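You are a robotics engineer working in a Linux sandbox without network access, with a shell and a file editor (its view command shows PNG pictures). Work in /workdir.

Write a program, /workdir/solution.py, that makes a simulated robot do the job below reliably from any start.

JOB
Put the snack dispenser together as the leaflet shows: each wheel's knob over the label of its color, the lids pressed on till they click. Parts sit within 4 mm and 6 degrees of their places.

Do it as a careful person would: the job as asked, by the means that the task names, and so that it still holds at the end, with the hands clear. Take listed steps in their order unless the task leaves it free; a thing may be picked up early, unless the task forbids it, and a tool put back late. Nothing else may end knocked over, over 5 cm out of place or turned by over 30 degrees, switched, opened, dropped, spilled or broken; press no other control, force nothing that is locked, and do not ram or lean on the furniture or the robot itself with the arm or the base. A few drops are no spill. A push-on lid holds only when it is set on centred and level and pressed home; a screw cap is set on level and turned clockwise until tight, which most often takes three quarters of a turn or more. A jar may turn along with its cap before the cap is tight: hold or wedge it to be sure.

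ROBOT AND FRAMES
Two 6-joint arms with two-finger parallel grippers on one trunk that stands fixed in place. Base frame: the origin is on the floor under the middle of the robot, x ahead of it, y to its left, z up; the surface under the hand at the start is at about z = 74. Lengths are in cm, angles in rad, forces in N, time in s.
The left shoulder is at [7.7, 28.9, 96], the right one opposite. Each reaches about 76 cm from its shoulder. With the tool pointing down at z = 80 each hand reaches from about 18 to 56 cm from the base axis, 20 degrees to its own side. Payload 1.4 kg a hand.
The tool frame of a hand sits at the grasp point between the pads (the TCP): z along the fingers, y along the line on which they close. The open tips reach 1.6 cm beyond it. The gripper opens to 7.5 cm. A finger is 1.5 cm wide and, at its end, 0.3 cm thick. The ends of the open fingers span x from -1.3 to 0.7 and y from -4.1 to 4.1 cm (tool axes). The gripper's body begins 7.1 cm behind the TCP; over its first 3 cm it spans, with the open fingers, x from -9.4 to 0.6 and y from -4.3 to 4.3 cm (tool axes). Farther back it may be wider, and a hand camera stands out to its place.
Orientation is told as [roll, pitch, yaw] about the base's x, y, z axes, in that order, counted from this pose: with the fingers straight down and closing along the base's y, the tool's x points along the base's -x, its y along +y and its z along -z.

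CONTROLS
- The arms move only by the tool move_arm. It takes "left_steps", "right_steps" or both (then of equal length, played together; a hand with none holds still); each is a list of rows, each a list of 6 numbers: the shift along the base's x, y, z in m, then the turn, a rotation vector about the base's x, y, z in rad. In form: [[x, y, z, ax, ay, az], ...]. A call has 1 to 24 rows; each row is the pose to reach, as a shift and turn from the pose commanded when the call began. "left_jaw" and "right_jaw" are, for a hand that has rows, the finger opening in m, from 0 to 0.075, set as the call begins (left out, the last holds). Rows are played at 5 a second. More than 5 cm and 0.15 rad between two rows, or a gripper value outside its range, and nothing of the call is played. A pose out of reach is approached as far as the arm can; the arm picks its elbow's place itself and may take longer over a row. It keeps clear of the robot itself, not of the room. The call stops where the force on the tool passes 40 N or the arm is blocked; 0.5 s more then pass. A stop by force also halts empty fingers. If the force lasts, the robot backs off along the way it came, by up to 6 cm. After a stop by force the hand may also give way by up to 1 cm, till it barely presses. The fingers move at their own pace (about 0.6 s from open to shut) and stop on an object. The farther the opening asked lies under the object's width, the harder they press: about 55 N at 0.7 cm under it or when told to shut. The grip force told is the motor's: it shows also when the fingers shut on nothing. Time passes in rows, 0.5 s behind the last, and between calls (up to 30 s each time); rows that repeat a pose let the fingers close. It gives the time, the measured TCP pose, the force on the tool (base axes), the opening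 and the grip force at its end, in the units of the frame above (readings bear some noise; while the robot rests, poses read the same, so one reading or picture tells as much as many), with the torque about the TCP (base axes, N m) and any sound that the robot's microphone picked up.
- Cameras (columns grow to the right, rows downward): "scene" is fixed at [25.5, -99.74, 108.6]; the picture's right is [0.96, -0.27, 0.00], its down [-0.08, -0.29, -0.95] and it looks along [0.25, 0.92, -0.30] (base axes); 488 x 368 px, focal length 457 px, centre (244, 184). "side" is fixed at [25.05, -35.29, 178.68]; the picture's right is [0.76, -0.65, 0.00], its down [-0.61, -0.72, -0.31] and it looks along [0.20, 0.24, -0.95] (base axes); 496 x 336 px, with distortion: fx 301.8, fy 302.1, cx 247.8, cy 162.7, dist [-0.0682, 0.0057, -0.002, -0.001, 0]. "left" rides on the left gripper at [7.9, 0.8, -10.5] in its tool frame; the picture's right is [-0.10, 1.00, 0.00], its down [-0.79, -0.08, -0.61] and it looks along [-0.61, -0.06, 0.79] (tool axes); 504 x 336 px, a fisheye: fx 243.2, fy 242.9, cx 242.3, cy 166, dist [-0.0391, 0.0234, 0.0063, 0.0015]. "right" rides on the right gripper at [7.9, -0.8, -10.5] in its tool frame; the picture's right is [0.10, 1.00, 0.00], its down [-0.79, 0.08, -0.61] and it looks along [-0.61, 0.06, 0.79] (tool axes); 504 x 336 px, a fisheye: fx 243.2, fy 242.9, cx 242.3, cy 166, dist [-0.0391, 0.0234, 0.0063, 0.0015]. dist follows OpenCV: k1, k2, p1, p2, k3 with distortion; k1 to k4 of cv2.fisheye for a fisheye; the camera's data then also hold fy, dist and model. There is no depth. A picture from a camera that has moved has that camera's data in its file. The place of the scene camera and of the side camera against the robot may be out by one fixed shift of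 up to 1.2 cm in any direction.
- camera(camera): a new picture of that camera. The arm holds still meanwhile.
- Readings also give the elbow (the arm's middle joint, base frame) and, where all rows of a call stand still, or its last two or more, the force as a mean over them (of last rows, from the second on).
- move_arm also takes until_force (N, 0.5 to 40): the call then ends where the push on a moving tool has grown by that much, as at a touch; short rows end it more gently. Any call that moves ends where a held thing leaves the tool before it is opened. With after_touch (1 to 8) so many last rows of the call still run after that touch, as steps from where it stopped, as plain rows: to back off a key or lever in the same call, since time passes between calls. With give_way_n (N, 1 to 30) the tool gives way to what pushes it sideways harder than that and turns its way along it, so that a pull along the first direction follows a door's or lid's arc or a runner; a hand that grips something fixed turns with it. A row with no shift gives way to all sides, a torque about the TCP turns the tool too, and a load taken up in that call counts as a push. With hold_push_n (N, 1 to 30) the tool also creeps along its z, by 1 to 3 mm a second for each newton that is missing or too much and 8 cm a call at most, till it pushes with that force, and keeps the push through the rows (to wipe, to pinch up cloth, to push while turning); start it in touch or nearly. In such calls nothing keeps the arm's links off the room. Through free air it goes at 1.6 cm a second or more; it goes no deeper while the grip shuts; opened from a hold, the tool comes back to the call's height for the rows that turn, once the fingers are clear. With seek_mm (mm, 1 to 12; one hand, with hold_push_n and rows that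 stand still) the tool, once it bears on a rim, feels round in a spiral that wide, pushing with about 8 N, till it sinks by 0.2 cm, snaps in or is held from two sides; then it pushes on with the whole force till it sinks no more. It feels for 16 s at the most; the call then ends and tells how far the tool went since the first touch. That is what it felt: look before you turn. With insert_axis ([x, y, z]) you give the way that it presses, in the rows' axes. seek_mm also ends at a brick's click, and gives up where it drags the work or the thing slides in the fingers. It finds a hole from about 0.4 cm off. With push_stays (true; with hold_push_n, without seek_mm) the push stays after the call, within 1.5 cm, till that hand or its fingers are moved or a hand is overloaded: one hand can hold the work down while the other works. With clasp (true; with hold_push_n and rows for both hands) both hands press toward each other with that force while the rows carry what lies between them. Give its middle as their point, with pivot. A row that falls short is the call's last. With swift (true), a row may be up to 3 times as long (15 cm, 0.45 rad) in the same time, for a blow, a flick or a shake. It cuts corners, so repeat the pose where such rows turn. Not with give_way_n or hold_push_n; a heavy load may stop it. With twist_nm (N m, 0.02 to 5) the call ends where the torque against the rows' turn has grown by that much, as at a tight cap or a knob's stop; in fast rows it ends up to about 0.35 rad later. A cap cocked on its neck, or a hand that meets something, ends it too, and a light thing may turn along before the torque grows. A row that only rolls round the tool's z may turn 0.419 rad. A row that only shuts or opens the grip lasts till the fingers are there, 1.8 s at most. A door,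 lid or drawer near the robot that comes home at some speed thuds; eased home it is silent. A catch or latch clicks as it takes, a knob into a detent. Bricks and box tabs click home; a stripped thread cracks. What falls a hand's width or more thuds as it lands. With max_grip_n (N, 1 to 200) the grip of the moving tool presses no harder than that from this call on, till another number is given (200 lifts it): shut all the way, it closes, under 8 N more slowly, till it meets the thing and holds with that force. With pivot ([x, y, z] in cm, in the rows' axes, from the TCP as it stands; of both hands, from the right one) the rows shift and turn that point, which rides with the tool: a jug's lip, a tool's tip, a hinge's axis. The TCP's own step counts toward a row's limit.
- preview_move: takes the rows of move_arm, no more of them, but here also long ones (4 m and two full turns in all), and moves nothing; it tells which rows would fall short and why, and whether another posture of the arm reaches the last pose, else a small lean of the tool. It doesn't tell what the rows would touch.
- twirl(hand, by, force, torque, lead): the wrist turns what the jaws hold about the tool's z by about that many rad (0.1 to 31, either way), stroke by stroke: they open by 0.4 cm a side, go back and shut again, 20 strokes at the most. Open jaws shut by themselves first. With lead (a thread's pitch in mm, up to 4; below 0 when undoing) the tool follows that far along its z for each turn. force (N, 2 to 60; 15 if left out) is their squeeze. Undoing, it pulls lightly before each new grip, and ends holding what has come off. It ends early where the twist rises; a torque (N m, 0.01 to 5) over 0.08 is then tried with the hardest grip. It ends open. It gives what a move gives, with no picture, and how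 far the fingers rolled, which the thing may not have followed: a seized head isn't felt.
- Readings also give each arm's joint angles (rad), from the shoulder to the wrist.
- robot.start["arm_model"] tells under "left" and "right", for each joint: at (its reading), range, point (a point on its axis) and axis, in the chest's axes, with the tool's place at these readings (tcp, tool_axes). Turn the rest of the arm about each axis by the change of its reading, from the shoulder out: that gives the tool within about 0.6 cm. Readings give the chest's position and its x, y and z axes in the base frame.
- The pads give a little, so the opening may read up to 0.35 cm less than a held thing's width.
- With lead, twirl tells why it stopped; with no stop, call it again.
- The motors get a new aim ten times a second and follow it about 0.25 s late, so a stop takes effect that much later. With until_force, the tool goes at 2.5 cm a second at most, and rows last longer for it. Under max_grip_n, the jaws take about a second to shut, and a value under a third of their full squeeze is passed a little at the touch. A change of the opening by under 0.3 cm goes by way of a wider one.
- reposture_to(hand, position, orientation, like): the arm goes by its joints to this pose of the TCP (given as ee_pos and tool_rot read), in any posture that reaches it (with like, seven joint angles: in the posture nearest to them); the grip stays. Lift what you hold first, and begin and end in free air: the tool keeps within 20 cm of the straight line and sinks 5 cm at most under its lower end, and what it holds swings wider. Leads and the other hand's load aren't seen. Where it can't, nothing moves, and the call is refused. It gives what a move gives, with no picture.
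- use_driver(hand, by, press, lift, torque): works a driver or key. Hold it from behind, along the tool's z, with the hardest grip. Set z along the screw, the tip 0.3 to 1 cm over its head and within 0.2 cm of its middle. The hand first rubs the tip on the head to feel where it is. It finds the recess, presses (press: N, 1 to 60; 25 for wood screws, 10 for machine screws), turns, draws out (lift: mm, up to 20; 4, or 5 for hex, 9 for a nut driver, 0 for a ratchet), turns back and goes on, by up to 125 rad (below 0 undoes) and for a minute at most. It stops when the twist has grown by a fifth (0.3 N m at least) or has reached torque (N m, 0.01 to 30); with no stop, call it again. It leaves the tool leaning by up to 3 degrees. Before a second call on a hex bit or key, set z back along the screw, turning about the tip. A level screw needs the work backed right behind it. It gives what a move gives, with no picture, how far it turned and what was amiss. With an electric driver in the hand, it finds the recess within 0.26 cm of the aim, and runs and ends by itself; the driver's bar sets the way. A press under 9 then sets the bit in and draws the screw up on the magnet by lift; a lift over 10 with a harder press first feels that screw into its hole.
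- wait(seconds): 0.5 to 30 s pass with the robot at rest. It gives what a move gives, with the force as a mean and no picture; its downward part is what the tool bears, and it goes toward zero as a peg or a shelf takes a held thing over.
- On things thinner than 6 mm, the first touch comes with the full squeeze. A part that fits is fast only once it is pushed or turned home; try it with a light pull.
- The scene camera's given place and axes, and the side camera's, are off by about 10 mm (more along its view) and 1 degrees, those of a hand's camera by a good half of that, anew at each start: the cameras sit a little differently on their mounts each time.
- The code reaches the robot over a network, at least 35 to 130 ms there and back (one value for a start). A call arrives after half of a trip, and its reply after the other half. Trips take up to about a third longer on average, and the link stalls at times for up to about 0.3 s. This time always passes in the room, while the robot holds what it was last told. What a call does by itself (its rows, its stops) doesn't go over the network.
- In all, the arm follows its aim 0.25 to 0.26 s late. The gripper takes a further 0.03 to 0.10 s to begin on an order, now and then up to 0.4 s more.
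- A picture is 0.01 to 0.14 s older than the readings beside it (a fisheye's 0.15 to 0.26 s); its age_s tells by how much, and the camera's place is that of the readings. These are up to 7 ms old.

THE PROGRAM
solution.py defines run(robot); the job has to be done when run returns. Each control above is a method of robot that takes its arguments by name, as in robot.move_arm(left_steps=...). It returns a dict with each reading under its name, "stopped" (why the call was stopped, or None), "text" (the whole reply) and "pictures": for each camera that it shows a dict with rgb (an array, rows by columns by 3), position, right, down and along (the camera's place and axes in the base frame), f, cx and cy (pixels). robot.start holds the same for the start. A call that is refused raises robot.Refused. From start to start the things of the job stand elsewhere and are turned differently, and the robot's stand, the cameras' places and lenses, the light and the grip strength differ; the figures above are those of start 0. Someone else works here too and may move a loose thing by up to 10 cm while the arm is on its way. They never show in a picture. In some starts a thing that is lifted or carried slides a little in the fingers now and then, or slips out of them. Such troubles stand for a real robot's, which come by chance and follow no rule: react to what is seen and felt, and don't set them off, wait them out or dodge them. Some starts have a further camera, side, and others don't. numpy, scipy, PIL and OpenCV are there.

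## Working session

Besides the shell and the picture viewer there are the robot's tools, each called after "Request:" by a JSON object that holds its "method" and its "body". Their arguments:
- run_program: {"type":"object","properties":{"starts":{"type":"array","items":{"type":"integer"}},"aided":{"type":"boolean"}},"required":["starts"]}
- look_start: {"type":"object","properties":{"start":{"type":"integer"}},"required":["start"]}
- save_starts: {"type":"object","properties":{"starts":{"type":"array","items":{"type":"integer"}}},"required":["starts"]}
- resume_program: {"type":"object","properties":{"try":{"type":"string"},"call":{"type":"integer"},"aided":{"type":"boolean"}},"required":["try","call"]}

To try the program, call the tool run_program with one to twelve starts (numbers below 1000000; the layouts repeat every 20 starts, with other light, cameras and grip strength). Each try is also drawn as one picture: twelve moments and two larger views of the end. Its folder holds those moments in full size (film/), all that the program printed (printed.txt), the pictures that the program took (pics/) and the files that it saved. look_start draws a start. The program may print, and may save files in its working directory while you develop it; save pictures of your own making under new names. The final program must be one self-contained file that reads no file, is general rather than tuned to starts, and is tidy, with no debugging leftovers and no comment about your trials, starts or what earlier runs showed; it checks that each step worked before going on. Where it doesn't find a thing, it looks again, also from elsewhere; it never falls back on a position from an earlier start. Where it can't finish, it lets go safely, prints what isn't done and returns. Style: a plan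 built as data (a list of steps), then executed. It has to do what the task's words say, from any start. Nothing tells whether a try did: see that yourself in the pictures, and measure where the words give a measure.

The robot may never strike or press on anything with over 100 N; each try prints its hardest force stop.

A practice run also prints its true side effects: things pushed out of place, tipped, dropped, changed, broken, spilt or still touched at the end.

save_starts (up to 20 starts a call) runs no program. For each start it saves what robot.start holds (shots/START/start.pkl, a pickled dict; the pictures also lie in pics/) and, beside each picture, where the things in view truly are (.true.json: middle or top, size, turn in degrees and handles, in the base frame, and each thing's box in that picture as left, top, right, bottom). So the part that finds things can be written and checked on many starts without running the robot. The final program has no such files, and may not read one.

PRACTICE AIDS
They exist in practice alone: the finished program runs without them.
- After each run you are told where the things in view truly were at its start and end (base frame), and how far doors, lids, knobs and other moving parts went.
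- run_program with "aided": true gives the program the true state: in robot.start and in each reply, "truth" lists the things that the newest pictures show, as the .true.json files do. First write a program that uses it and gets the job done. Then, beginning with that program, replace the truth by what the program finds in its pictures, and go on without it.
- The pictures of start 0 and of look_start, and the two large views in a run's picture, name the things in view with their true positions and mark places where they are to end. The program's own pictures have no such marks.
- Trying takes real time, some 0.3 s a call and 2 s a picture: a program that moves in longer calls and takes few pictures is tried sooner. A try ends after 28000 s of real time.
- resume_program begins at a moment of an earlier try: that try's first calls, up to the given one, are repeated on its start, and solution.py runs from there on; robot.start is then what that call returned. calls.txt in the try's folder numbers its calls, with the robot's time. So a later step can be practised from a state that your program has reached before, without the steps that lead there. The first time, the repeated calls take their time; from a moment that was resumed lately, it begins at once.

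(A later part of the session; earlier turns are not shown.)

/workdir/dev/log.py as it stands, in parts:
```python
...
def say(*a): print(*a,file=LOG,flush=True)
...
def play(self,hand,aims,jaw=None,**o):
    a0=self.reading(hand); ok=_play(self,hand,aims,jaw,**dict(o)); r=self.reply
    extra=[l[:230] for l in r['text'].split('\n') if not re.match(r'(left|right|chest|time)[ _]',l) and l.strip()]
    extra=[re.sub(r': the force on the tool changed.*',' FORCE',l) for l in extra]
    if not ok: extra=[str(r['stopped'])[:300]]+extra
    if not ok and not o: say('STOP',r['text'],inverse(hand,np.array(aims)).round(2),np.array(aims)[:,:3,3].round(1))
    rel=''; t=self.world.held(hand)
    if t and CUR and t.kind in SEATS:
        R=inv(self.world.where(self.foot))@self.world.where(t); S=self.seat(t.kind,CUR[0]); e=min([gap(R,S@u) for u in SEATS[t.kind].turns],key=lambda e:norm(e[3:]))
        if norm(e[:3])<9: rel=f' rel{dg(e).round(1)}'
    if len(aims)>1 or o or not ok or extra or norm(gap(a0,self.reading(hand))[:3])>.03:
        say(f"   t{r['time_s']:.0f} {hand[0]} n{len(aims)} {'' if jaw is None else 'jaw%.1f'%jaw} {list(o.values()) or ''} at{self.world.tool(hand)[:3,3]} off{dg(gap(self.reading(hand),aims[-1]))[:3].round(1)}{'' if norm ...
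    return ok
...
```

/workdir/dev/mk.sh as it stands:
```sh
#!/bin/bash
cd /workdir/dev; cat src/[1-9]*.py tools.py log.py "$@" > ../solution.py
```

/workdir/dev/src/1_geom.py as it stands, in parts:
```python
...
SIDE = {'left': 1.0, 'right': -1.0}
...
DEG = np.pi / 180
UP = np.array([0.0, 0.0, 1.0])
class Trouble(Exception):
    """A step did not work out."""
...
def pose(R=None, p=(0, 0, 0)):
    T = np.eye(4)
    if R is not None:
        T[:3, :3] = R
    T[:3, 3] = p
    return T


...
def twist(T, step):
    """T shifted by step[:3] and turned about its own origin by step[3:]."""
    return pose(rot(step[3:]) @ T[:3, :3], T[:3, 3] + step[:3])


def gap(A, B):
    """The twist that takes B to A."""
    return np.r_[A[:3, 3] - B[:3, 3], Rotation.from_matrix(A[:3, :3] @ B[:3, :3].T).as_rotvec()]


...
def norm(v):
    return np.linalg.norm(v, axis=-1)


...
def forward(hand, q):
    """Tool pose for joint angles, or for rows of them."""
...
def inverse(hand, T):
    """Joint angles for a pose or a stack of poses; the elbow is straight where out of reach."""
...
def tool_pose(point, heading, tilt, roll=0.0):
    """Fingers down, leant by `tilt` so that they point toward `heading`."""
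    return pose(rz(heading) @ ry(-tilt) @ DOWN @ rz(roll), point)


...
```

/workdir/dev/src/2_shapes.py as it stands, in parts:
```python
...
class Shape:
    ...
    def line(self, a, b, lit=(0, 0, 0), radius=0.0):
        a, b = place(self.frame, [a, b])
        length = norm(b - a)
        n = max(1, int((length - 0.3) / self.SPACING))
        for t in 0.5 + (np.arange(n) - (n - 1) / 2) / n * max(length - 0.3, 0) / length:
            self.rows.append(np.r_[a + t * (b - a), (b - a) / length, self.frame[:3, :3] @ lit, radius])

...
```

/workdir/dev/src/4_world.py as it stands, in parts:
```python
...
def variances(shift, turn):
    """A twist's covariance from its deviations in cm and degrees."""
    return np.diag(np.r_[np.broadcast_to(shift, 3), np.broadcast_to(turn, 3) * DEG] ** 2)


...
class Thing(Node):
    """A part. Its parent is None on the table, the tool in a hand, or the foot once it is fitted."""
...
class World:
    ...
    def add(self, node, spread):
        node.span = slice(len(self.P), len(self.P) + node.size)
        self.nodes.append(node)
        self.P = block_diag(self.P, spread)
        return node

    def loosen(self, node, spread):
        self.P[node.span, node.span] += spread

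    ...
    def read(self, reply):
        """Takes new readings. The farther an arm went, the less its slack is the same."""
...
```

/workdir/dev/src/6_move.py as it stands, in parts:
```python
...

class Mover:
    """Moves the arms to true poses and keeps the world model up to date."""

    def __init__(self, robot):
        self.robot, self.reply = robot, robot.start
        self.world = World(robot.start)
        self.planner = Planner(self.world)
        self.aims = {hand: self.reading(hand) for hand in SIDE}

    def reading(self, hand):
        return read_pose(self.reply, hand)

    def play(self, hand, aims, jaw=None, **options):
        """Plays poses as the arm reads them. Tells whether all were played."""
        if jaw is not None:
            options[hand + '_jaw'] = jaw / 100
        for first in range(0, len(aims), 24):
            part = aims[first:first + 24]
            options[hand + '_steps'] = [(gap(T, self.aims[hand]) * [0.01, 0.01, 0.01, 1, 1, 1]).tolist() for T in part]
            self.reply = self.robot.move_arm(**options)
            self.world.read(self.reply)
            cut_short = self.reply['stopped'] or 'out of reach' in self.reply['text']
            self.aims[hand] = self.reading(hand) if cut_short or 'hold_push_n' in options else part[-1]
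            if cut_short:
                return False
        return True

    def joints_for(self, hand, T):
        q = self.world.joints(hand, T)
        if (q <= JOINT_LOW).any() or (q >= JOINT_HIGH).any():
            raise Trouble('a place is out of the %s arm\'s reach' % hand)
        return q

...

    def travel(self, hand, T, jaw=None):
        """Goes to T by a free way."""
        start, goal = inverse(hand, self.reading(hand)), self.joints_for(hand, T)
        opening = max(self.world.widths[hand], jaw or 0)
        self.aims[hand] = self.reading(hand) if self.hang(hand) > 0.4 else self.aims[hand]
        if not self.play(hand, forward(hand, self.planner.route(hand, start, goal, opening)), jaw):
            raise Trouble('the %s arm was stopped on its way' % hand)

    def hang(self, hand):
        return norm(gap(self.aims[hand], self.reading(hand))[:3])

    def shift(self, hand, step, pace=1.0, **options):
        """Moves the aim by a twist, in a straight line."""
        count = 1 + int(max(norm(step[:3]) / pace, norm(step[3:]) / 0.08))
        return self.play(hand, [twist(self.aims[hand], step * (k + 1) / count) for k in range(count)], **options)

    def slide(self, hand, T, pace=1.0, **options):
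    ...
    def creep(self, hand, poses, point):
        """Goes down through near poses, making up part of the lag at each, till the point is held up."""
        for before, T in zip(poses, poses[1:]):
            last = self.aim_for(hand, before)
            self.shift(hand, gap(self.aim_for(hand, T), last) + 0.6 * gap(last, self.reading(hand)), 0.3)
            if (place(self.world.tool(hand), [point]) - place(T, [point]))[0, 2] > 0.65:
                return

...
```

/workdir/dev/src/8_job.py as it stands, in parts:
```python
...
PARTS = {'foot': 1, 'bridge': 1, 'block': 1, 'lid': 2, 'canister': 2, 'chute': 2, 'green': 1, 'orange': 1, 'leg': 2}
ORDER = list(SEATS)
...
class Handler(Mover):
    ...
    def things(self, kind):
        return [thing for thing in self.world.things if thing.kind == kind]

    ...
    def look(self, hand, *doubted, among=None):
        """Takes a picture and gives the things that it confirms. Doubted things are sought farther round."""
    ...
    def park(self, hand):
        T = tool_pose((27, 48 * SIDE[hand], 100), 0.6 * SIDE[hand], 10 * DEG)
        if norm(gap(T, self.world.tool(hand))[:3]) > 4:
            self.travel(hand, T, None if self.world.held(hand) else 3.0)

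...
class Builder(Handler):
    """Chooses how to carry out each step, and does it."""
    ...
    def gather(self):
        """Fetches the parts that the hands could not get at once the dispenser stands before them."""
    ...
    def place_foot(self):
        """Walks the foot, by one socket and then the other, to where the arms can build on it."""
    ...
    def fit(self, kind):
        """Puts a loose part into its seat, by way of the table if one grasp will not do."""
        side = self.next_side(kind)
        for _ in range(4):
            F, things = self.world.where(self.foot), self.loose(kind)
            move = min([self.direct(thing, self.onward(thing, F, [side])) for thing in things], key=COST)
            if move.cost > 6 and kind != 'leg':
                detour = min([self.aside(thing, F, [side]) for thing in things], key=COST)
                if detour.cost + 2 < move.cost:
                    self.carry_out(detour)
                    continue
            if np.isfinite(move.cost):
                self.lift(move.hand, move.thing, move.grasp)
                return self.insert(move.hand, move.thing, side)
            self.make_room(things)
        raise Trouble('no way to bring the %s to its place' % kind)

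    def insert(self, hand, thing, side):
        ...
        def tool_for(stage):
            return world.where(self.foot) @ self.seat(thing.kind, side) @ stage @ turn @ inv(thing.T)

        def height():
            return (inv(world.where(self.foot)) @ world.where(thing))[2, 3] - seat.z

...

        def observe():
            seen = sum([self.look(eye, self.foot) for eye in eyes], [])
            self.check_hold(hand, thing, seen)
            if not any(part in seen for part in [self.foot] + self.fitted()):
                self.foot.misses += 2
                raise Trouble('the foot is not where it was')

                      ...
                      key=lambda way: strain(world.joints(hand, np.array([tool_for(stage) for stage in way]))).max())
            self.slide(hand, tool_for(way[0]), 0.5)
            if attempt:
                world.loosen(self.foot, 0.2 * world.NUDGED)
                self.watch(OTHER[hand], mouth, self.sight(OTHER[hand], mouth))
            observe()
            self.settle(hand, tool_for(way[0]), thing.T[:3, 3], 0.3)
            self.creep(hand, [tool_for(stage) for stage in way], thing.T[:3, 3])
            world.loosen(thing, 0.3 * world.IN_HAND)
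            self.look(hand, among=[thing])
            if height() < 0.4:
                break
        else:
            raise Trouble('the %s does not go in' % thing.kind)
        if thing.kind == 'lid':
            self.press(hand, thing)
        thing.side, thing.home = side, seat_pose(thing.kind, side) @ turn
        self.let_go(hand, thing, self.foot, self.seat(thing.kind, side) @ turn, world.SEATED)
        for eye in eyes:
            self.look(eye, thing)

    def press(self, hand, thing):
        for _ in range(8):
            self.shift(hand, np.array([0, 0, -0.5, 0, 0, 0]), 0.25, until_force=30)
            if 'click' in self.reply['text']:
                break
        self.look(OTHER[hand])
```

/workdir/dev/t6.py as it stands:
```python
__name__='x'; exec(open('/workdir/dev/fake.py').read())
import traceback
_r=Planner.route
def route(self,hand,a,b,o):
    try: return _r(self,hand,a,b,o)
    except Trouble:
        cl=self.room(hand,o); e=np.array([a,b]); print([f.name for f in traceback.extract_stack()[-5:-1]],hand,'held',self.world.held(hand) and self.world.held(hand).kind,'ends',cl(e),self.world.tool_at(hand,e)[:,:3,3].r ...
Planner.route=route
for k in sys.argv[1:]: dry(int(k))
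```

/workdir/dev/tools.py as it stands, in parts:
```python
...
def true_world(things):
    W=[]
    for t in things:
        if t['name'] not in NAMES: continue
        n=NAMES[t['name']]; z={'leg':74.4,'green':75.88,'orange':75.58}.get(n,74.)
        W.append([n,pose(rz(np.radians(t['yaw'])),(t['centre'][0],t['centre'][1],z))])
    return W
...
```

```bash
cd /workdir; grep -v LOOK runs/021_start3/log.txt | sed -E 's/ at\[[^]]*\]//; s/ +/ /g; s/\[ /[/g' | cut -c1-200 | awk '/^INSERT/{n++} n>=2' | head -170
```

```text
INSERT canister left -1 [129s]
 t585 l n18 off[-1. 2.3 1.5] F[-6. 2. -4.] w5.73 rel[-2.5 -0.5 31.9 0.3 0.1 0.4] 
 t589 r n19 jaw3.0 off[-0.8 -0.4 -0.2] F[-4. 1. -2.] w2.98 
 REL l -81 [-3.5 0.7 30.6 0.2 0.8 0.9] est-true [0.6 0.9 -1.9]
 REL r 90 [-4.7 0.4 32.7 1.1 0.1 0. ] est-true [-1.3 -0.2 0.1]
 t592 l n3 off[-1.1 2.9 -1.4] F[4. -2. 1.] w5.73 rel[0.5 1.1 21.6 8.3 -8.1 -0.1] 
 REL l -75 [3.7 1.4 21. 7.4 -8.7 0.9] est-true [-0.1 1.4 0.4]
 REL r 89 [3.8 1.3 20.8 7.3 -8.7 0.8] est-true [-0.1 1.3 0.2]
 t595 l n1 off[-1.9 3. -1.6] F[4. -2. 1.] w5.73 rel[3. 0.8 21.8 8.1 -9.1 0.8] 
 t596 l n1 off[-2.2 2.8 -1.4] F[0. -1. -2.] w5.73 rel[2.9 1.4 22.6 8.7 -9.1 0.2] 
 t598 l n1 off[-2.7 2.1 -1.8] F[1. 0. -1.] w5.73 rel[3.1 1.6 22.9 8.9 -9. -0.1] 
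 t598 l n1 off[-1.8 2.2 -0.9] F[0. 0. -2.] w5.73 rel[3.1 3. 24.1 9.1 -9.1 0. ] 
 t599 l n2 off[-2.7 2.7 -1.5] F[4. -2. 1.] w5.73 rel[1.9 1.6 18.9 8.9 -8.9 0. ] 
 t600 l n2 off[-3. 2.6 -0.4] F[4. -0. 2.] w5.73 rel[2.4 1.8 15. 9. -9. -0. ] 
 t601 l n3 off[-1.2 1.7 0.2] F[5. -2. 1.] w5.73 rel[-2. -1.7 14.8 9.5 -9.2 -0. ] 
 t602 l n2 off[-0.2 0.2 2.2] F[-3. 2. -3.] w5.73 rel[-1.1 0.2 13.9 8.1 -7.6 2.4] 
 t603 l n2 off[1.8 1.5 2.9] F[-6. 1. -2.] w5.73 rel[-1.4 -0.5 10.7 5.8 -5.5 -2.3] 
 t604 l n2 off[0.4 -0.2 3.2] F[-5. 1. -3.] w5.73 rel[-2.3 -2.4 7.4 3.2 -3.3 2.2] 
 t605 l n2 off[2.6 0.8 3.6] F[-6. 1. -4.] w5.73 rel[-2.3 -1.9 5.7 1.7 -1.2 -2.3] 
 t606 l n2 off[0.9 -0.3 3.5] F[-5. 1. -4.] w5.73 rel[-0.6 -3.3 2.6 -0.2 -0.5 -0.9] 
 t607 l n2 off[1.8 -1.1 4.4] F[-6. 2. -3.] w5.73 rel[0.8 -1. 0.4 -0.1 -0.4 -0.6] 
 t608 l n2 off[0.8 -2.1 7.3] F[-2. 2. 5.] w5.73 rel[2.2 -1. -0.7 0.1 -0.6 -0.1] 
 REL l -82 [2.8 -0.6 0.4 0.2 -1.7 0.3] est-true [1.1 -0.9 -0.2]
 t611 l n4 jaw7.5 off[1.2 -0.9 5.9] F[-0. 0. 1.] w7.42 rel[1. -0. -1. 0.1 -1.3 0.5] 
 t613 l n8 off[1. 1.2 0.1] F[-0. 0. -2.] w7.42 
GRIP lid right z[0.32 -0.56 -0.77] p[-0.22 0.38 2.93] w2.1 [184s]
 t620 l n23 jaw3.0 off[0.7 1.8 1.2] F[2. 2. 1.] w5.7 
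 t623 r n12 jaw3.7 off[-1.5 2.5 -0.5] F[2. -1. -1.] w3.68 
 t626 r n4 [20] off[-1.5 2.3 -0.6] F[-2. 0. 2.] w3.68 
 t628 r n4 [20] off[-1.8 1.6 -0.4] F[-3. 0. 2.] w3.68 
 t631 r n4 jaw0.0 off[-1.5 0.6 -0.1] F[-0. -1. 2.] w1.98 
 t633 r n6 off[-1.6 1.7 -0.7] F[2. -0. -3.] w1.98 
 t633 r n1 off[-1.3 1.1 -0.5] F[0. 0. -3.] w1.98 
INSERT lid right -1 [207s]
 t639 r n23 off[-2.1 0.5 -4. ] F[6. 5. 3.] w1.98 rel[-1.2 -2.2 20.7 -0.4 -0.4 1.1] 
 t643 l n16 jaw3.0 off[-1.9 2.1 -0.4] F[0. 1. 0.] w5.7 
 REL r 44 [0.4 -3.1 20.5 -0.2 -0.1 0.8] 
 REL l -93 [0.4 -2.9 20.4 -0.3 -0. 0.8] 
 t646 r n2 off[-2.2 0.6 -2.9] F[6. 6. 3.] w1.98 rel[-0.4 0. 15.6 -0. -0. 0.2] 
 t646 r n1 off[-2.2 0.5 -3.2] F[5. 4. 3.] w1.98 rel[-0.3 -0. 15.3 -0.1 -0.1 0.2] 
 REL r 43 [-0.4 0.1 14.9 -0. -0. 0.2] 
 REL l -92 [-0.4 0.2 14.8 -0. 0. 0.2] 
 t649 r n2 off[-2.5 0.4 -3. ] F[5. 5. 3.] w1.98 rel[-0.2 -0.3 11.8 -0. 0.1 0.1] 
 t650 r n2 off[-2. -0.1 -2.7] F[7. 6. 4.] w1.98 rel[0.6 0.4 8.9 0.1 0.1 -0.1] 
 t651 r n2 off[-2.2 0.1 -3.8] F[-2. -4. -4.] w1.98 rel[-0. 0. 2.1 0. 0. -0. ] 
 t652 r n1 off[-2.2 0.2 -2.9] F[-0. -1. -2.] w1.98 rel[-0.2 0.1 2.5 0.1 0.1 -0. ] 
 t653 r n3 off[-2.1 -0. -2.5] F[5. 5. 1.] w1.98 rel[0.2 0.1 -3.3 0.1 0.1 -0.1] 
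 REL r 43 [0.7 -1.2 -2.2 1.3 -0.3 0.1] 
 t655 r n3 [30] off[-2.4 0.6 -2.2] F[4. 5. 3.] w1.98 rel[0. -1.3 -5.8 1.3 -0.3 0.2] 
PRESS 
 t656 r n3 [30] off[-2.3 -0.2 -2.7] F[3. 3. 2.] w1.98 rel[0.9 -1.4 -10.3 1.3 -0.3 0.1] 
PRESS 
 t657 r n3 [30] off[-2.4 0.3 -2.6] F[4. 4. 3.] w1.98 rel[0.4 -1.3 -14.2 1.3 -0.3 0.2] 
PRESS 
 t658 r n3 [30] off[-1.9 0.8 -3. ] F[5. 4. 2.] w1.98 rel[0. -0.7 -18.6 1.3 -0.3 0.2] 
PRESS 
 t659 r n3 [30] off[-2.6 0.8 -2.9] F[5. 5. 2.] w1.98 rel[-0.1 -1.4 -22.5 1.2 -0.3 0.2] 
PRESS 
 t661 r n3 [30] off[-2. 0.6 -2.8] F[5. 3. 1.] w1.98 rel[0.2 -0.8 -26.3 1.3 -0.3 0.1] 
PRESS 
 t662 r n3 [30] off[-2.1 -0. -2.2] F[4. 5. 1.] w1.98 rel[0.8 -1. -29.7 1.3 -0.3 0.1] 
PRESS 
 t663 r n3 [30] off[-2.7 0.4 -2.5] F[5. 4. 1.] w1.98 rel[0.4 -1.4 -34. 1.3 -0.3 0.1] 
PRESS 
 REL l -92 [0.3 -0.4 -34.8 1.2 -0.1 0.1] 
 t665 r n4 jaw3.7 off[-2.2 -0.1 -2.2] F[4. 4. 3.] w3.71 rel[0.8 0.1 -34.5 1.4 -0. 0.2] 
 t668 r n8 off[-0.3 1.4 -2.3] F[1. -1. -2.] w3.71 
 t668 r n1 off[-0.3 1.4 -1.6] F[0. -0. -2.] w3.71 
GRIP lid right z[-0.17 -0.62 -0.77] p[0.11 0.43 2.93] w2.1 [261s]
 t674 l n16 jaw3.0 off[1. 2. 1.1] F[1. 1. -1.] w5.7 
 t680 r n25 jaw3.7 off[-2.2 -0. -0.7] F[2. -1. 0.] w3.71 
 t683 r n5 [20] off[-1.3 -0.4 0. ] F[-1. -0. 2.] w3.71 
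 t685 r n4 [20] off[-0.3 0.6 -0.2] F[-0. -0. 3.] w3.71 
 t687 r n1 off[0.1 -0.1 -1.1] F[-0. 1. 1.] w3.71 
 t688 r n1 off[0.1 -0.4 -1.5] F[2. -0. -1.] w3.71 
 t688 r n1 off[-1.4 0.7 -1.1] F[2. -2. -4.] w3.71 
 t690 r n1 off[-0.5 0.9 -0.5] F[-1. 0. 1.] w3.71 
 t692 r n4 jaw0.0 off[-0.5 1. -0.4] F[1. -0. 2.] w1.98 
 t693 r n6 off[-1. 1.2 -1.3] F[1. -2. -2.] w1.98 
INSERT lid right 1 [292s]
 t701 r n28 off[-1.6 -0.6 -0.2] F[-1. -0. 1.] w1.98 rel[0.7 -1.4 23.8 -0.1 -0.4 0.3] 
 t705 l n17 jaw3.0 off[-2.2 3. -1.2] F[-6. 0. -4.] w5.7 
 REL r -4 [-0.4 -2.4 23.4 -0.1 -0.6 -0.2] est-true [1.2 0.3 0.7]
 REL l -100 [-0.6 -2.5 23. 0.8 -2. -0.5] est-true [0.7 0. 0.3]
 t708 r n2 off[-1.8 0.1 -1.8] F[-1. -1. -3.] w1.98 rel[-0.7 0. 13.3 -0.1 -0.1 -0.1] 
 REL r -2 [-0.7 0.2 12.7 -0.7 0.5 -0.5] est-true [0.7 1. 1. ]
 REL l -100 [-0.9 -1.2 12.8 0.5 -0.3 -0.6] est-true [0.2 -0.7 1.1]
 t711 r n1 off[-2. -0.2 -2.7] F[0. 1. 0.] w1.98 rel[-0.3 -0.6 12.1 0.2 0.1 -0.2] 
 t711 r n1 off[-1.7 -0.7 -2.5] F[-5. -3. -4.] w1.98 rel[0.4 0.1 12.8 0.3 0.2 -0.2] 
 t712 r n1 off[-1.2 -0.3 -0.8] F[1. 1. 2.] w1.98 rel[-0.2 0.6 12.5 0.2 0. 0. ] 
 t713 r n2 off[-1.4 -0.7 -2.4] F[5. 6. 3.] w1.98 rel[0.5 -0.1 7.4 -0. -0.1 0.1] 
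 t714 r n2 off[-1.6 -0.8 -2.5] F[3. 3. 1.] w1.98 rel[0.4 -0.2 2.4 -0.1 -0.2 0.1] 
 t716 r n3 off[-0.6 -0.5 1.7] F[3. 4. 7.] w1.98 rel[-0.1 1.2 -0.2 0.4 0. 0.1] ['heard: snap']
 REL r -2 [0.1 3.8 -0.5 -0.8 0.3 0.5] est-true [0.2 3.7 -0.2]
 t718 r n3 [30] off[1.5 -0.5 4.5] F[1. 3. 9.] w1.98 rel[0.6 6.2 -1.7 0. 0.3 0.6] 
PRESS 
 t719 r n3 [30] off[3.1 -0.3 8.3] R2 F[2. 3. 12.] w1.98 rel[0.7 8.4 -1.9 1. 0.3 0.6] 
PRESS 
 t720 r n3 [30] off[7.1 1. 11.7] R3 F[1. 0. 12.] w1.98 rel[0.3 13.2 -2.4 2.2 0.2 0.5] 
PRESS 
 t722 r n3 [30] off[9.7 1.6 15.2] R5 F[0. 1. 14.] w1.98 rel[0.2 16.5 -2.9 3.4 0.3 0.5] 
PRESS 
 t723 r n3 [30] off[12.1 2.4 18.4] R5 F[-4. -3. 11.] w1.98 rel[-0.1 19.4 -3.7 4.1 0.4 0.4] 
PRESS 
 t724 r n3 [30] off[15. 3. 21.8] R6 F[-1. -1. 15.] w1.98 rel[-0.2 22.9 -4.3 5. 0.5 0.4] 
PRESS 
 t725 r n3 [30] off[19. 4.3 25.1] R7 F[-0. -1. 17.] w1.98 rel[-0.8 27.7 -4.9 6.2 0.7 0.2] 
PRESS 
 t726 r n3 [30] off[22. 5.7 28.1] R8 F[0. -1. 18.] w1.98 rel[-1.6 31.5 -5.8 7.3 0.9 -0. ] 
PRESS 
 REL l -94 [-2.8 25.8 0.6 -5.7 1. -0.3] est-true [-3. 19.8 1.8]
 t729 r n4 jaw3.7 off[23.4 6.9 26.3] R9 F[-1. 0. 12.] w3.68 rel[-4. 27.2 -1.1 -5.4 1.8 -0.3] 
 t731 r n8 off[1.6 -0.9 -2.2] F[0. 1. -1.] w3.68 
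```

View /workdir/runs/021_start3/film.png

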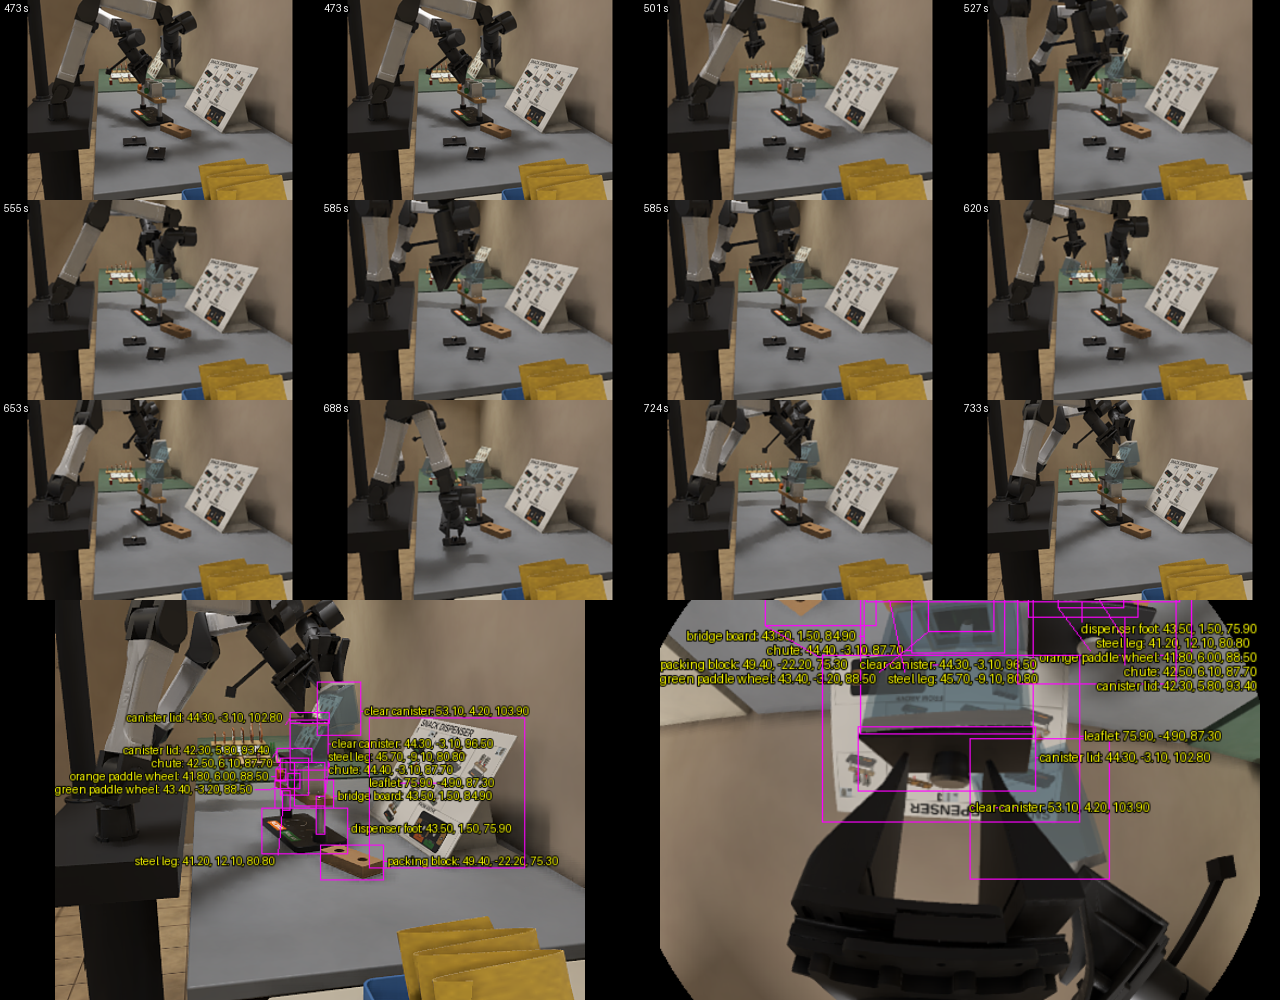

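```bash
cd /workdir/dev && python3 - <<'E'
import pickle
L=pickle.load(open('/workdir/runs/006_start0/log.pkl','rb'))
print([k for k in L[1]['r']])
p='src/6_move.py'; s=open(p).read()
s=s.replace('''        if jaw is not None:
            options[hand + '_jaw'] = jaw / 100
        for first''','''        if jaw is not None:
            options[hand + '_jaw'] = jaw / 100
        aims = [T for before, aim in zip([self.aims[hand], *aims], aims) for T in line(before, gap(aim, before), 4.8, 0.145)]
        for first''')
s=s.replace('''            self.world.read(self.reply)
''','''            self.world.read(self.reply)
            self.sounds += [text for text in self.reply['text'].splitlines() if text.startswith('heard')]
''')
s=s.replace('''        self.aims = {hand: self.reading(hand) for hand in SIDE}
''','''        self.aims = {hand: self.reading(hand) for hand in SIDE}
        self.sounds = []
''')
a=s.index("    def travel("); b=s.index("    def hang(")
s=s[:a]+'''    def travel(self, hand, T, jaw=None):
        """Goes to T by a free way, and sets the fingers on the way where they have room."""
        start, goal = inverse(hand, self.reading(hand)), self.joints_for(hand, T)
        openings = [self.world.widths[hand]] + [jaw] * (jaw is not None)
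        self.aims[hand] = self.reading(hand) if self.hang(hand) > 0.4 else self.aims[hand]
        rows = self.planner.route(hand, start, goal, max(openings))
        room = np.min([self.planner.room(hand, opening, 2.0)(np.r_[[start], rows[:-1]]) for opening in openings], 0)
        split = np.argmax(room.clip(max=2)) if np.ptp(openings) > 0.3 else 0
        aims = forward(hand, rows)
        if not (self.play(hand, aims[:split]) and self.play(hand, aims[split:], jaw)):
            raise Trouble('the %s arm was stopped on its way' % hand)

'''+s[b:]
s=s.replace('''        count = 1 + int(max(norm(step[:3]) / pace, norm(step[3:]) / 0.08))
        return self.play(hand, [twist(self.aims[hand], step * (k + 1) / count) for k in range(count)], **options)
''','''        return self.play(hand, line(self.aims[hand], step, pace, 0.08), **options)
''')
s=s.replace('''class Mover:''','''def line(T, step, shift, turn):
    """Poses from T along a twist, no farther apart than the shift and the turn."""
    count = 1 + int(max(norm(step[:3]) / shift, norm(step[3:]) / turn))
    return [twist(T, step * (k + 1) / count) for k in range(count)]


class Mover:''')
open(p,'w').write(s)
p='src/8_job.py'; s=open(p).read()
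a=s.index("    def press(")
s=s[:a]+'''    def clicked(self):
        return any(word in sound for sound in self.sounds for word in ('snap', 'click'))
'''
s=s.replace('''        if thing.kind == 'lid':
            self.press(hand, thing)
''','')
s=s.replace('''        observe()
        for attempt in range(4):''','''        observe()
        self.sounds.clear()
        for attempt in range(4):''')
s=s.replace('''            world.loosen(thing, 0.3 * world.IN_HAND)
            self.look(hand, among=[thing])
            if height() < 0.4:
''','''            for _ in range(4):
                if thing.kind == 'lid' and height() < 0.4 and not self.clicked():
                    self.creep(hand, [tool_for(pose()), tool_for(pose(p=-0.3 * UP))], thing.T[:3, 3])
            world.loosen(thing, 0.3 * world.IN_HAND)
            self.look(hand, among=[thing])
            if self.clicked() if thing.kind == 'lid' else height() < 0.4:
''')
open(p,'w').write(s)
p='log.py'; s=open(p).read()
s=s.replace("    a0=self.reading(hand); ok=","    if not len(aims): return True\n    a0=self.reading(hand); ok=")
s=s.replace("if not ok and not o: say('STOP',r['text'],inverse(hand,np.array(aims)).round(2),np.array(aims)[:,:3,3].round(1))","if not ok and not o: say('STOP',inverse(hand,np.array(aims))[[0,-1]].round(2).tolist(),inverse(hand,self.reading(hand)).round(2))")
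open(p,'w').write(s)
E
cat > x2.py <<'E'
def setup(s):
    W=s.world
    for n,T in true_world(s.robot.start['truth']):
        W.things.append(W.add(Thing(n,T),variances((.1,.1,.01),(.1,.1,.7))))
    for h in SIDE: s.look(h)
    for h in SIDE:
        k=SIDE[h]
        for p,az,t,ro in (((37,15,102),-.5,17,0),((47,30,100),-.1,20,-.5)):
            s.travel(h,tool_pose((p[0],p[1]*k,p[2]),az*k,t*DEG,ro*k),3.); s.look(h)
        s.park(h)
def run(robot):
    s=Builder(robot); setup(s)
    try:
        s.place_foot(); s.gather(); [s.fit(k) for k in ORDER for _ in range(PARTS[k])]
    except Trouble as e:
        say('TROUBLE',e); print(e,s.sounds)
        for c in ('scene','left','right'): say(c,[(t['name'],t['centre'],t['yaw'],t['tilt']) for t in robot.camera(camera=c)['truth']])
        return
    for h in SIDE: s.park(h)
E
./mk.sh x2.py; cd ..; timeout 300 python3 dev/t6.py 3
```

```text
['stopped', 'text', 'time_s', 'left_ee_pos', 'left_tool_rot', 'left_contact_force', 'left_moment', 'left_width', 'left_finger_force', 'left_joint angles', 'left_elbow', 'right_ee_pos', 'right_tool_rot', 'right_contact_force', 'right_moment', 'right_width', 'right_finger_force', 'right_joint angles', 'right_elbow', "left joints allow a turn about the tool's z of", "right joints allow a turn about the tool's z of", 'chest position', 'chest axes', 'truth']
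3 12s sim454 fooR30>(51,1,-108) fooL30>(44,1,-78) [5s] | legR30 legR20 briL30 chuL40 chuL10 oraL16 greL37 canL50 canL40 lidR40 TROUBLE the lid does not go in
```

Request:
{"method": "run_program", "body": {"starts": [100,101,104,107,109,113], "aided": true}}

```text
start 100: the program ran to its end; ended at 269 s after 202 calls; force stops 0; side effects: sd bridge on the floor; picture: runs/022_start100/film.png
truly, at the start (base frame, cm): dispenser foot middle [55.1, -7.0, 75.9], turned -115.0 degrees; bridge board middle [37.0, -12.7, 74.8], turned -99.0 degrees; steel leg middle [47.8, -31.0, 79.6], turned -111.0 degrees; chute middle [62.2, 19.2, 78.4], turned -62.0 degrees; orange paddle wheel middle [33.9, 18.9, 75.6], turned 101.0 degrees; clear canister middle [75.5, 11.2, 79.6], turned 46.0 degrees; steel leg middle [45.3, -37.5, 79.6], turned -111.0 degrees; chute middle [38.7, 30.7, 78.4], turned 86.0 degrees; green paddle wheel middle [32.9, 9.6, 75.9], turned -92.0 degrees; clear canister middle [51.3, 19.4, 79.6], turned 60.0 degrees; canister lid middle [35.1, -36.3, 75.3], turned 77.0 degrees; canister lid middle [38.7, -52.8, 75.3], turned -164.0 degrees; packing block middle [46.5, -34.2, 75.3], turned -111.0 degrees
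truly, at the end (base frame, cm): dispenser foot middle [40.0, -1.2, 75.9], turned -175.0 degrees; bridge board middle [23.1, -32.2, 0.8], turned 81.0 degrees; steel leg middle [50.8, -0.2, 80.8], turned -71.0 degrees; chute middle [62.2, 19.2, 78.4], turned -62.0 degrees; orange paddle wheel middle [33.9, 18.9, 75.6], turned 101.0 degrees; clear canister middle [75.5, 11.2, 79.6], turned 46.0 degrees; steel leg middle [29.3, -2.1, 80.8], turned 36.0 degrees; chute middle [38.7, 30.7, 78.4], turned 86.0 degrees; green paddle wheel middle [32.9, 9.6, 75.9], turned -92.0 degrees; clear canister middle [51.3, 19.4, 79.6], turned 60.0 degrees; canister lid middle [35.1, -36.3, 75.3], turned 77.0 degrees; canister lid middle [38.7, -52.8, 75.3], turned -164.0 degrees; packing block middle [46.4, -34.2, 75.3], turned -110.0 degrees; candy chimney middle [37.5, 76.5, 76.0], turned -90.0 degrees
the bridge has moved []

start 101: the program ran to its end; ended at 127 s after 99 calls; force stops 0; side effects: sd bridge on the floor; picture: runs/022_start101/film.png
truly, at the start (base frame, cm): dispenser foot middle [52.0, -14.1, 75.9], turned -86.0 degrees; bridge board middle [34.7, -15.4, 74.8], turned 102.0 degrees; steel leg middle [42.1, -34.4, 79.6], turned -87.0 degrees; chute middle [55.2, 23.6, 78.4], turned 55.0 degrees; orange paddle wheel middle [40.1, 11.4, 75.6], turned -101.0 degrees; clear canister middle [64.6, -9.2, 79.6], turned 82.0 degrees; steel leg middle [42.5, -41.4, 79.6], turned -87.0 degrees; chute middle [50.2, 9.5, 78.4], turned 176.0 degrees; green paddle wheel middle [59.4, 5.1, 75.9], turned 36.0 degrees; clear canister middle [42.2, 24.6, 79.6], turned 170.0 degrees; canister lid middle [33.0, -40.9, 75.3], turned 71.0 degrees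; canister lid middle [52.9, -35.9, 75.3], turned -35.0 degrees; packing block middle [42.3, -37.9, 75.3], turned -87.0 degrees
truly, at the end (base frame, cm): dispenser foot middle [40.3, -10.0, 75.9], turned -46.0 degrees; bridge board middle [25.7, 27.7, 0.8], turned 96.0 degrees; steel leg middle [42.1, -34.4, 79.6], turned -87.0 degrees; chute middle [55.2, 23.6, 78.4], turned 55.0 degrees; orange paddle wheel middle [40.1, 11.4, 75.6], turned -101.0 degrees; clear canister middle [64.6, -9.2, 79.6], turned 82.0 degrees; steel leg middle [45.3, -47.3, 75.0], turned -74.0 degrees; chute middle [50.2, 9.5, 78.4], turned 176.0 degrees; green paddle wheel middle [59.4, 5.1, 75.9], turned 36.0 degrees; clear canister middle [42.2, 24.6, 79.6], turned 170.0 degrees; canister lid middle [33.0, -40.9, 75.3], turned 71.0 degrees; canister lid middle [52.9, -35.9, 75.3], turned -35.0 degrees; packing block middle [42.3, -37.9, 75.3], turned -87.0 degrees; candy chimney middle [37.5, 76.5, 76.0], turned -90.0 degrees
the right arm was stopped on its way ['heard: thud, thud']

start 104: the program ran to its end; ended at 223 s after 186 calls; force stops 0; side effects: none; picture: runs/022_start104/film.png
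truly, at the start (base frame, cm): dispenser foot middle [49.5, 5.0, 75.9], turned 180.0 degrees; bridge board middle [26.5, -4.4, 74.8], turned 78.0 degrees; steel leg middle [46.0, -6.4, 79.6], turned -91.0 degrees; chute middle [36.6, 17.6, 78.4], turned -115.0 degrees; orange paddle wheel middle [37.6, 43.5, 75.6], turned 0.0 degrees; clear canister middle [47.0, 23.2, 79.6], turned -46.0 degrees; steel leg middle [45.8, -13.4, 79.6], turned -91.0 degrees; chute middle [25.6, 22.1, 78.4], turned -85.0 degrees; green paddle wheel middle [59.4, 24.5, 75.9], turned 8.0 degrees; clear canister middle [58.7, 55.8, 79.6], turned 4.0 degrees; canister lid middle [40.1, -26.2, 75.3], turned 41.0 degrees; canister lid middle [27.9, -29.4, 75.3], turned -124.0 degrees; packing block middle [45.9, -9.9, 75.3], turned -91.0 degrees
truly, at the end (base frame, cm): dispenser foot middle [40.1, 5.0, 75.9], turned -179.0 degrees; bridge board middle [27.0, 47.5, 74.8], turned 113.0 degrees; steel leg middle [50.9, 5.2, 80.8], turned -59.0 degrees; chute middle [36.6, 17.6, 78.4], turned -115.0 degrees; orange paddle wheel middle [37.6, 43.5, 75.6], turned 0.0 degrees; clear canister middle [47.0, 23.2, 79.6], turned -46.0 degrees; steel leg middle [29.3, 4.8, 80.8], turned -13.0 degrees; chute middle [25.6, 22.1, 78.4], turned -85.0 degrees; green paddle wheel middle [59.4, 24.5, 75.9], turned 8.0 degrees; clear canister middle [58.7, 55.8, 79.6], turned 4.0 degrees; canister lid middle [40.1, -26.2, 75.3], turned 41.0 degrees; canister lid middle [27.9, -29.4, 75.3], turned -124.0 degrees; blue tub middle [46.5, -69.0, 76.5], turned -90.0 degrees
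the bridge has moved []

start 107: the program ran to its end; ended at 731 s after 626 calls; force stops 0; side effects: none; picture: runs/022_start107/film.png
truly, at the start (base frame, cm): dispenser foot middle [53.1, -1.6, 75.9], turned -177.0 degrees; bridge board middle [30.5, -14.1, 74.8], turned -86.0 degrees; steel leg middle [42.2, -29.1, 79.6], turned -99.0 degrees; chute middle [28.8, 22.8, 78.4], turned 149.0 degrees; orange paddle wheel middle [53.5, 14.2, 75.6], turned -12.0 degrees; clear canister middle [61.6, 28.0, 79.6], turned 107.0 degrees; steel leg middle [41.1, -36.0, 79.6], turned -99.0 degrees; chute middle [48.8, 29.6, 78.4], turned 73.0 degrees; green paddle wheel middle [31.3, 35.8, 75.9], turned -119.0 degrees; clear canister middle [42.8, 15.3, 79.6], turned 66.0 degrees; canister lid middle [56.2, -18.2, 75.3], turned -77.0 degrees; canister lid middle [30.2, -38.8, 75.3], turned -157.0 degrees; packing block middle [41.7, -32.5, 75.3], turned -99.0 degrees
truly, at the end (base frame, cm): dispenser foot middle [41.5, 0.8, 75.9], turned 172.0 degrees; bridge board middle [41.5, 0.8, 84.9], turned 172.0 degrees; steel leg middle [52.2, -0.7, 80.8], turned -36.0 degrees; chute middle [36.8, 1.4, 87.7], turned -7.0 degrees; orange paddle wheel middle [46.4, 1.1, 88.5], turned 173.0 degrees; clear canister middle [36.8, 1.4, 96.5], turned -7.0 degrees; steel leg middle [30.8, 2.3, 80.8], turned 25.0 degrees; chute middle [46.2, 0.2, 87.7], turned -7.0 degrees; green paddle wheel middle [36.9, 2.1, 88.5], turned 173.0 degrees; clear canister middle [46.2, 0.2, 96.5], turned 173.0 degrees; canister lid middle [46.2, 0.2, 102.8], turned -6.0 degrees; canister lid middle [36.8, 1.4, 102.8], turned -7.0 degrees; packing block middle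 [41.7, -32.5, 75.3], turned -99.0 degrees; candy chimney middle [32.5, 81.5, 76.0], turned -90.0 degrees

start 109: the program ran to its end; ended at 743 s after 622 calls; force stops 0; side effects: none; picture: runs/022_start109/film.png
truly, at the start (base frame, cm): dispenser foot middle [52.0, 8.5, 75.9], turned -91.0 degrees; bridge board middle [36.5, 2.7, 74.8], turned 70.0 degrees; steel leg middle [54.1, -10.7, 79.6], turned -63.0 degrees; chute middle [52.0, 28.6, 78.4], turned -154.0 degrees; orange paddle wheel middle [50.9, 39.9, 75.6], turned 172.0 degrees; clear canister middle [67.1, 13.8, 79.6], turned 128.0 degrees; steel leg middle [57.3, -16.9, 79.6], turned -63.0 degrees; chute middle [46.6, 49.9, 78.4], turned -175.0 degrees; green paddle wheel middle [41.0, 38.8, 75.9], turned -177.0 degrees; clear canister middle [66.2, 31.1, 79.6], turned 88.0 degrees; canister lid middle [38.6, -19.9, 75.3], turned -69.0 degrees; canister lid middle [39.7, -32.5, 75.3], turned 114.0 degrees; packing block middle [55.7, -13.8, 75.3], turned -63.0 degrees
truly, at the end (base frame, cm): dispenser foot middle [42.2, 3.9, 75.9], turned -41.0 degrees; bridge board middle [42.2, 3.9, 84.9], turned 139.0 degrees; steel leg middle [50.4, -3.2, 80.8], turned -43.0 degrees; chute middle [38.6, 7.0, 87.7], turned -42.0 degrees; orange paddle wheel middle [38.1, 6.4, 88.5], turned -42.0 degrees; clear canister middle [45.7, 0.8, 96.5], turned 139.0 degrees; steel leg middle [34.1, 11.0, 80.8], turned -24.0 degrees; chute middle [45.7, 0.8, 87.7], turned 139.0 degrees; green paddle wheel middle [45.0, 0.1, 88.5], turned -41.0 degrees; clear canister middle [38.7, 7.0, 96.5], turned -42.0 degrees; canister lid middle [45.7, 0.8, 102.8], turned -42.0 degrees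; canister lid middle [38.7, 7.0, 102.8], turned 138.0 degrees

start 113: the program ran to its end; ended at 259 s after 210 calls; force stops 0; side effects: none; picture: runs/022_start113/film.png
truly, at the start (base frame, cm): dispenser foot middle [52.6, -6.7, 75.9], turned -5.0 degrees; bridge board middle [29.8, -3.6, 74.8], turned -95.0 degrees; steel leg middle [46.8, -22.4, 79.6], turned -100.0 degrees; chute middle [42.7, 40.9, 78.4], turned -141.0 degrees; orange paddle wheel middle [31.8, 35.4, 75.6], turned 144.0 degrees; clear canister middle [48.3, 8.4, 79.6], turned -59.0 degrees; steel leg middle [45.5, -29.3, 79.6], turned -100.0 degrees; chute middle [61.4, 31.5, 78.4], turned 97.0 degrees; green paddle wheel middle [36.5, 21.5, 75.9], turned 150.0 degrees; clear canister middle [61.1, 17.1, 79.6], turned -129.0 degrees; canister lid middle [36.7, -31.4, 75.3], turned -81.0 degrees; canister lid middle [34.8, -42.8, 75.3], turned 34.0 degrees; packing block middle [46.2, -25.8, 75.3], turned -100.0 degrees
truly, at the end (base frame, cm): dispenser foot middle [41.3, -2.6, 75.9], turned -15.0 degrees; bridge board middle [41.3, -2.6, 84.9], turned 165.0 degrees; steel leg middle [30.9, 0.2, 80.8], turned 0.0 degrees; chute middle [42.5, 46.8, 78.4], turned -142.0 degrees; orange paddle wheel middle [31.8, 35.4, 75.6], turned 144.0 degrees; clear canister middle [48.3, 8.4, 79.6], turned -59.0 degrees; steel leg middle [51.7, -5.5, 80.8], turned -76.0 degrees; chute middle [61.4, 31.5, 78.4], turned 97.0 degrees; green paddle wheel middle [36.5, 21.5, 75.9], turned 150.0 degrees; clear canister middle [61.1, 17.1, 79.6], turned -129.0 degrees; canister lid middle [36.7, -31.4, 75.3], turned -81.0 degrees; canister lid middle [34.8, -42.8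, 75.3], turned 34.0 degrees; packing block middle [46.1, -25.8, 75.3], turned -101.0 degrees
the chute is not where it was []
```

```bash
cd /workdir; for s in 100 101 104 113; do echo "=== $s"; grep -E "^(GRIP|SET_DOWN|INSERT|TROUBLE|STOP)|heard|stopped|left the" runs/022_start$s/log.txt | sed -E 's/ +/ /g; s/\[ /[/g' | cut -c1-260; done; tail -12 runs/022_start101/log.txt | cut -c1-400
```

```text
=== 100
GRIP bridge right at[36.98 -12.7 ] z[-0.34 0. -0.94] p[0.31 -0. 2.04] w5.6 [38s]
SET_DOWN bridge right [26.6 -32.57] 90 [59s]
 t66 r n6 [15] at[26.47 -32.47 75.91] off[-0.4 0.2 2.3] F[-1. 2. 5.] w5.54 ["stopped in row 6 (right hand): the force on the tool changed by as much as was asked; the commanded pose now lies on the row's line, as far along as the tool got", 'stopped in row 6 (
 t68 r n4 jaw7.2 at[26.46 -32.45 75.88] off[-0.1 0.2 -0.2] F[1. 1. -1.] w7.15 ['heard: thud']
GRIP foot right at[55.08 -7.03] z[-0.18 0.18 -0.97] p[10.9 -0.1 3.83] w3.1 [76s]
GRIP leg right at[45.22 -37.49] z[-0.13 0.48 -0.87] p[0. 0. 7.] w2.0 [130s]
INSERT leg right 1 [149s]
GRIP leg right at[47.74 -30.96] z[-0.13 0.48 -0.87] p[0. 0. 7.] w2.0 [193s]
INSERT leg right -1 [213s]
GRIP bridge right at[26.47 -32.67] z[-0.34 0. -0.94] p[0.31 -0. 2.04] w5.6 [300s]
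TROUBLE the bridge has moved
=== 101
GRIP bridge left at[34.72 -15.37] z[-0.5 0. -0.87] p[0.48 -0. 2.04] w5.6 [39s]
SET_DOWN bridge left [26.61 26.24] 87 [64s]
 t60 l n4 [15] at[26.6 26.58 75.87] off[-0.7 1.2 2.3] F[-1. 1. 2.] w5.56 ["stopped in row 4 (left hand): the force on the tool changed by as much as was asked; the commanded pose now lies on the row's line, as far along as the tool got", 'stopped in row 4 (lef
 t62 l n4 jaw7.2 at[26.58 26.56 75.83] off[-0.2 -0.3 -0.5] F[2. 1. -2.] w7.15 ['heard: thud, thud']
GRIP foot right at[51.98 -14.05] z[-0.35 0.35 -0.87] p[-10.58 -0.22 3.84] w3.1 [83s]
GRIP leg right at[42.46 -41.43] z[0.3 0.17 -0.94] p[0. 0. 7.] w2.0 [129s]
INSERT leg right 1 [150s]
STOP [[-0.29, 0.42, 0.23, 0.68, -0.23, 0.67], [0.29, 0.57, -0.02, 0.7, -0.01, 0.04]] [-0.46 0.34 -0.07 1.01 -0.17 0.43]
 t127 r n19 at[40.53 -48.39 96.06] off[-71.4 -305.7 95.2] R67 F[-1. 0. -2.] w0.0 ['stopped in row 9 (right hand): the held thing left the tool; the commanded pose is now the measured one', 'stopped in row 9 (right hand): the held thing left the tool; the comma
TROUBLE the right arm was stopped on its way
=== 104
GRIP bridge left at[26.55 -4.38] z[-0.34 0. -0.94] p[0.31 -0. 2.04] w5.6 [38s]
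SET_DOWN bridge left [29.48 38.01] 112 [58s]
GRIP foot right at[49.51 5. ] z[-0. -0.26 -0.97] p[10.8 0.14 3.83] w3.1 [75s]
GRIP leg left at[45.95 -6.43] z[0.43 0.25 -0.87] p[0. 0. 7.] w2.0 [117s]
INSERT leg left -1 [140s]
GRIP leg right at[45.82 -13.44] z[-0.17 0.3 -0.94] p[0. 0. 7.] w2.0 [192s]
INSERT leg right 1 [210s]
GRIP bridge left at[29.54 37.86] z[-0.34 0. -0.94] p[0.31 -0. 2.04] w5.6 [246s]
TROUBLE the bridge has moved
=== 113
GRIP bridge right at[29.83 -3.65] z[-0.34 0. -0.94] p[0.31 -0. 2.04] w5.6 [38s]
SET_DOWN bridge right [27.29 -25.53] -98 [62s]
GRIP foot right at[52.56 -6.84] z[0.18 0.18 -0.97] p[-10.9 -0.1 3.83] w3.1 [77s]
GRIP leg right at[45.51 -29.24] z[-0.13 0.48 -0.87] p[0. 0. 7.] w2.0 [117s]
INSERT leg right 1 [134s]
GRIP leg right at[46.83 -22.33] z[-0.09 0.33 -0.94] p[0. 0. 7.] w2.0 [173s]
INSERT leg right -1 [191s]
GRIP bridge right at[26.86 -25.51] z[-0.5 0. -0.87] p[0.48 -0. 2.04] w5.6 [234s]
INSERT bridge right 0 [254s]
GRIP chute left at[42.73 40.9 ] z[-0.5 0. -0.87] p[0. 0. 7.2] w5.2 [301s]
TROUBLE the chute is not where it was
   t119 r n1   at[ 42.43 -41.36  81.28] off[ 0.   0.6 -0.1] F[ 4. -0. -0.] w3.98 
   t120 r n1   at[ 42.51 -41.44  81.45] off[0.2 0.4 0.3] F[-4.  0. -0.] w3.98 
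   t122 r n4 jaw0.0  at[ 42.56 -41.43  81.48] off[0.7 0.5 0.6] F[-0.  0.  0.] w1.88 
   t124 r n6   at[ 42.55 -41.29  84.79] off[ 0.6  1.9 -1.3] F[-1. -1. -3.] w1.88 
  LOOK 24 r lift blo83/80 lid81/46 lid64/89 leg66/60 leg71/62
INSERT leg right 1 [150s]
STOP [[-0.29, 0.42, 0.23, 0.68, -0.23, 0.67], [0.29, 0.57, -0.02, 0.7, -0.01, 0.04]] [-0.46  0.34 -0.07  1.01 -0.17  0.43]
   t127 r n19   at[ 40.53 -48.39  96.06] off[ -71.4 -305.7   95.2] R67 F[-1.  0. -2.] w0.0 ['stopped in row 9 (right hand): the held thing left the tool; the commanded pose is now the measured one', 'stopped in row 9 (right hand): the held thing left the tool; the commanded pose is now the measured one']
TROUBLE the right arm was stopped on its way
scene [('dispenser foot', [40.3, -10.0, 75.9], -46.0, 0), ('bridge board', [25.7, 27.7, 0.8], 96.0, 0), ('steel leg', [42.1, -34.4, 79.6], -87.0, 0), ('chute', [55.2, 23.6, 78.4], 55.0, 0), ('orange paddle wheel', [40.1, 11.4, 75.6], -101.0, 0), ('clear canister', [64.6, -9.2, 79.6], 82.0, 0), ('steel leg', [45.3, -47.3, 75.0], -74.0, 90), ('chute', [50.2, 9.5, 78.4], 176.0, 0), ('green paddle whe
left [('dispenser foot', [40.3, -10.0, 75.9], -46.0, 0), ('bridge board', [25.7, 27.7, 0.8], 96.0, 0), ('steel leg', [42.1, -34.4, 79.6], -87.0, 0), ('chute', [55.2, 23.6, 78.4], 55.0, 0), ('orange paddle wheel', [40.1, 11.4, 75.6], -101.0, 0), ('clear canister', [64.6, -9.2, 79.6], 82.0, 0), ('steel leg', [45.3, -47.3, 75.0], -74.0, 90), ('chute', [50.2, 9.5, 78.4], 176.0, 0), ('green paddle whee
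right [('dispenser foot', [40.3, -10.0, 75.9], -46.0, 0), ('bridge board', [25.7, 27.7, 0.8], 96.0, 0), ('steel leg', [42.1, -34.4, 79.6], -87.0, 0), ('chute', [55.2, 23.6, 78.4], 55.0, 0), ('orange paddle wheel', [40.1, 11.4, 75.6], -101.0, 0), ('clear canister', [64.6, -9.2, 79.6], 82.0, 0), ('steel leg', [45.3, -47.3, 75.0], -74.0, 90), ('chute', [50.2, 9.5, 78.4], 176.0, 0), ('green paddle whe
```

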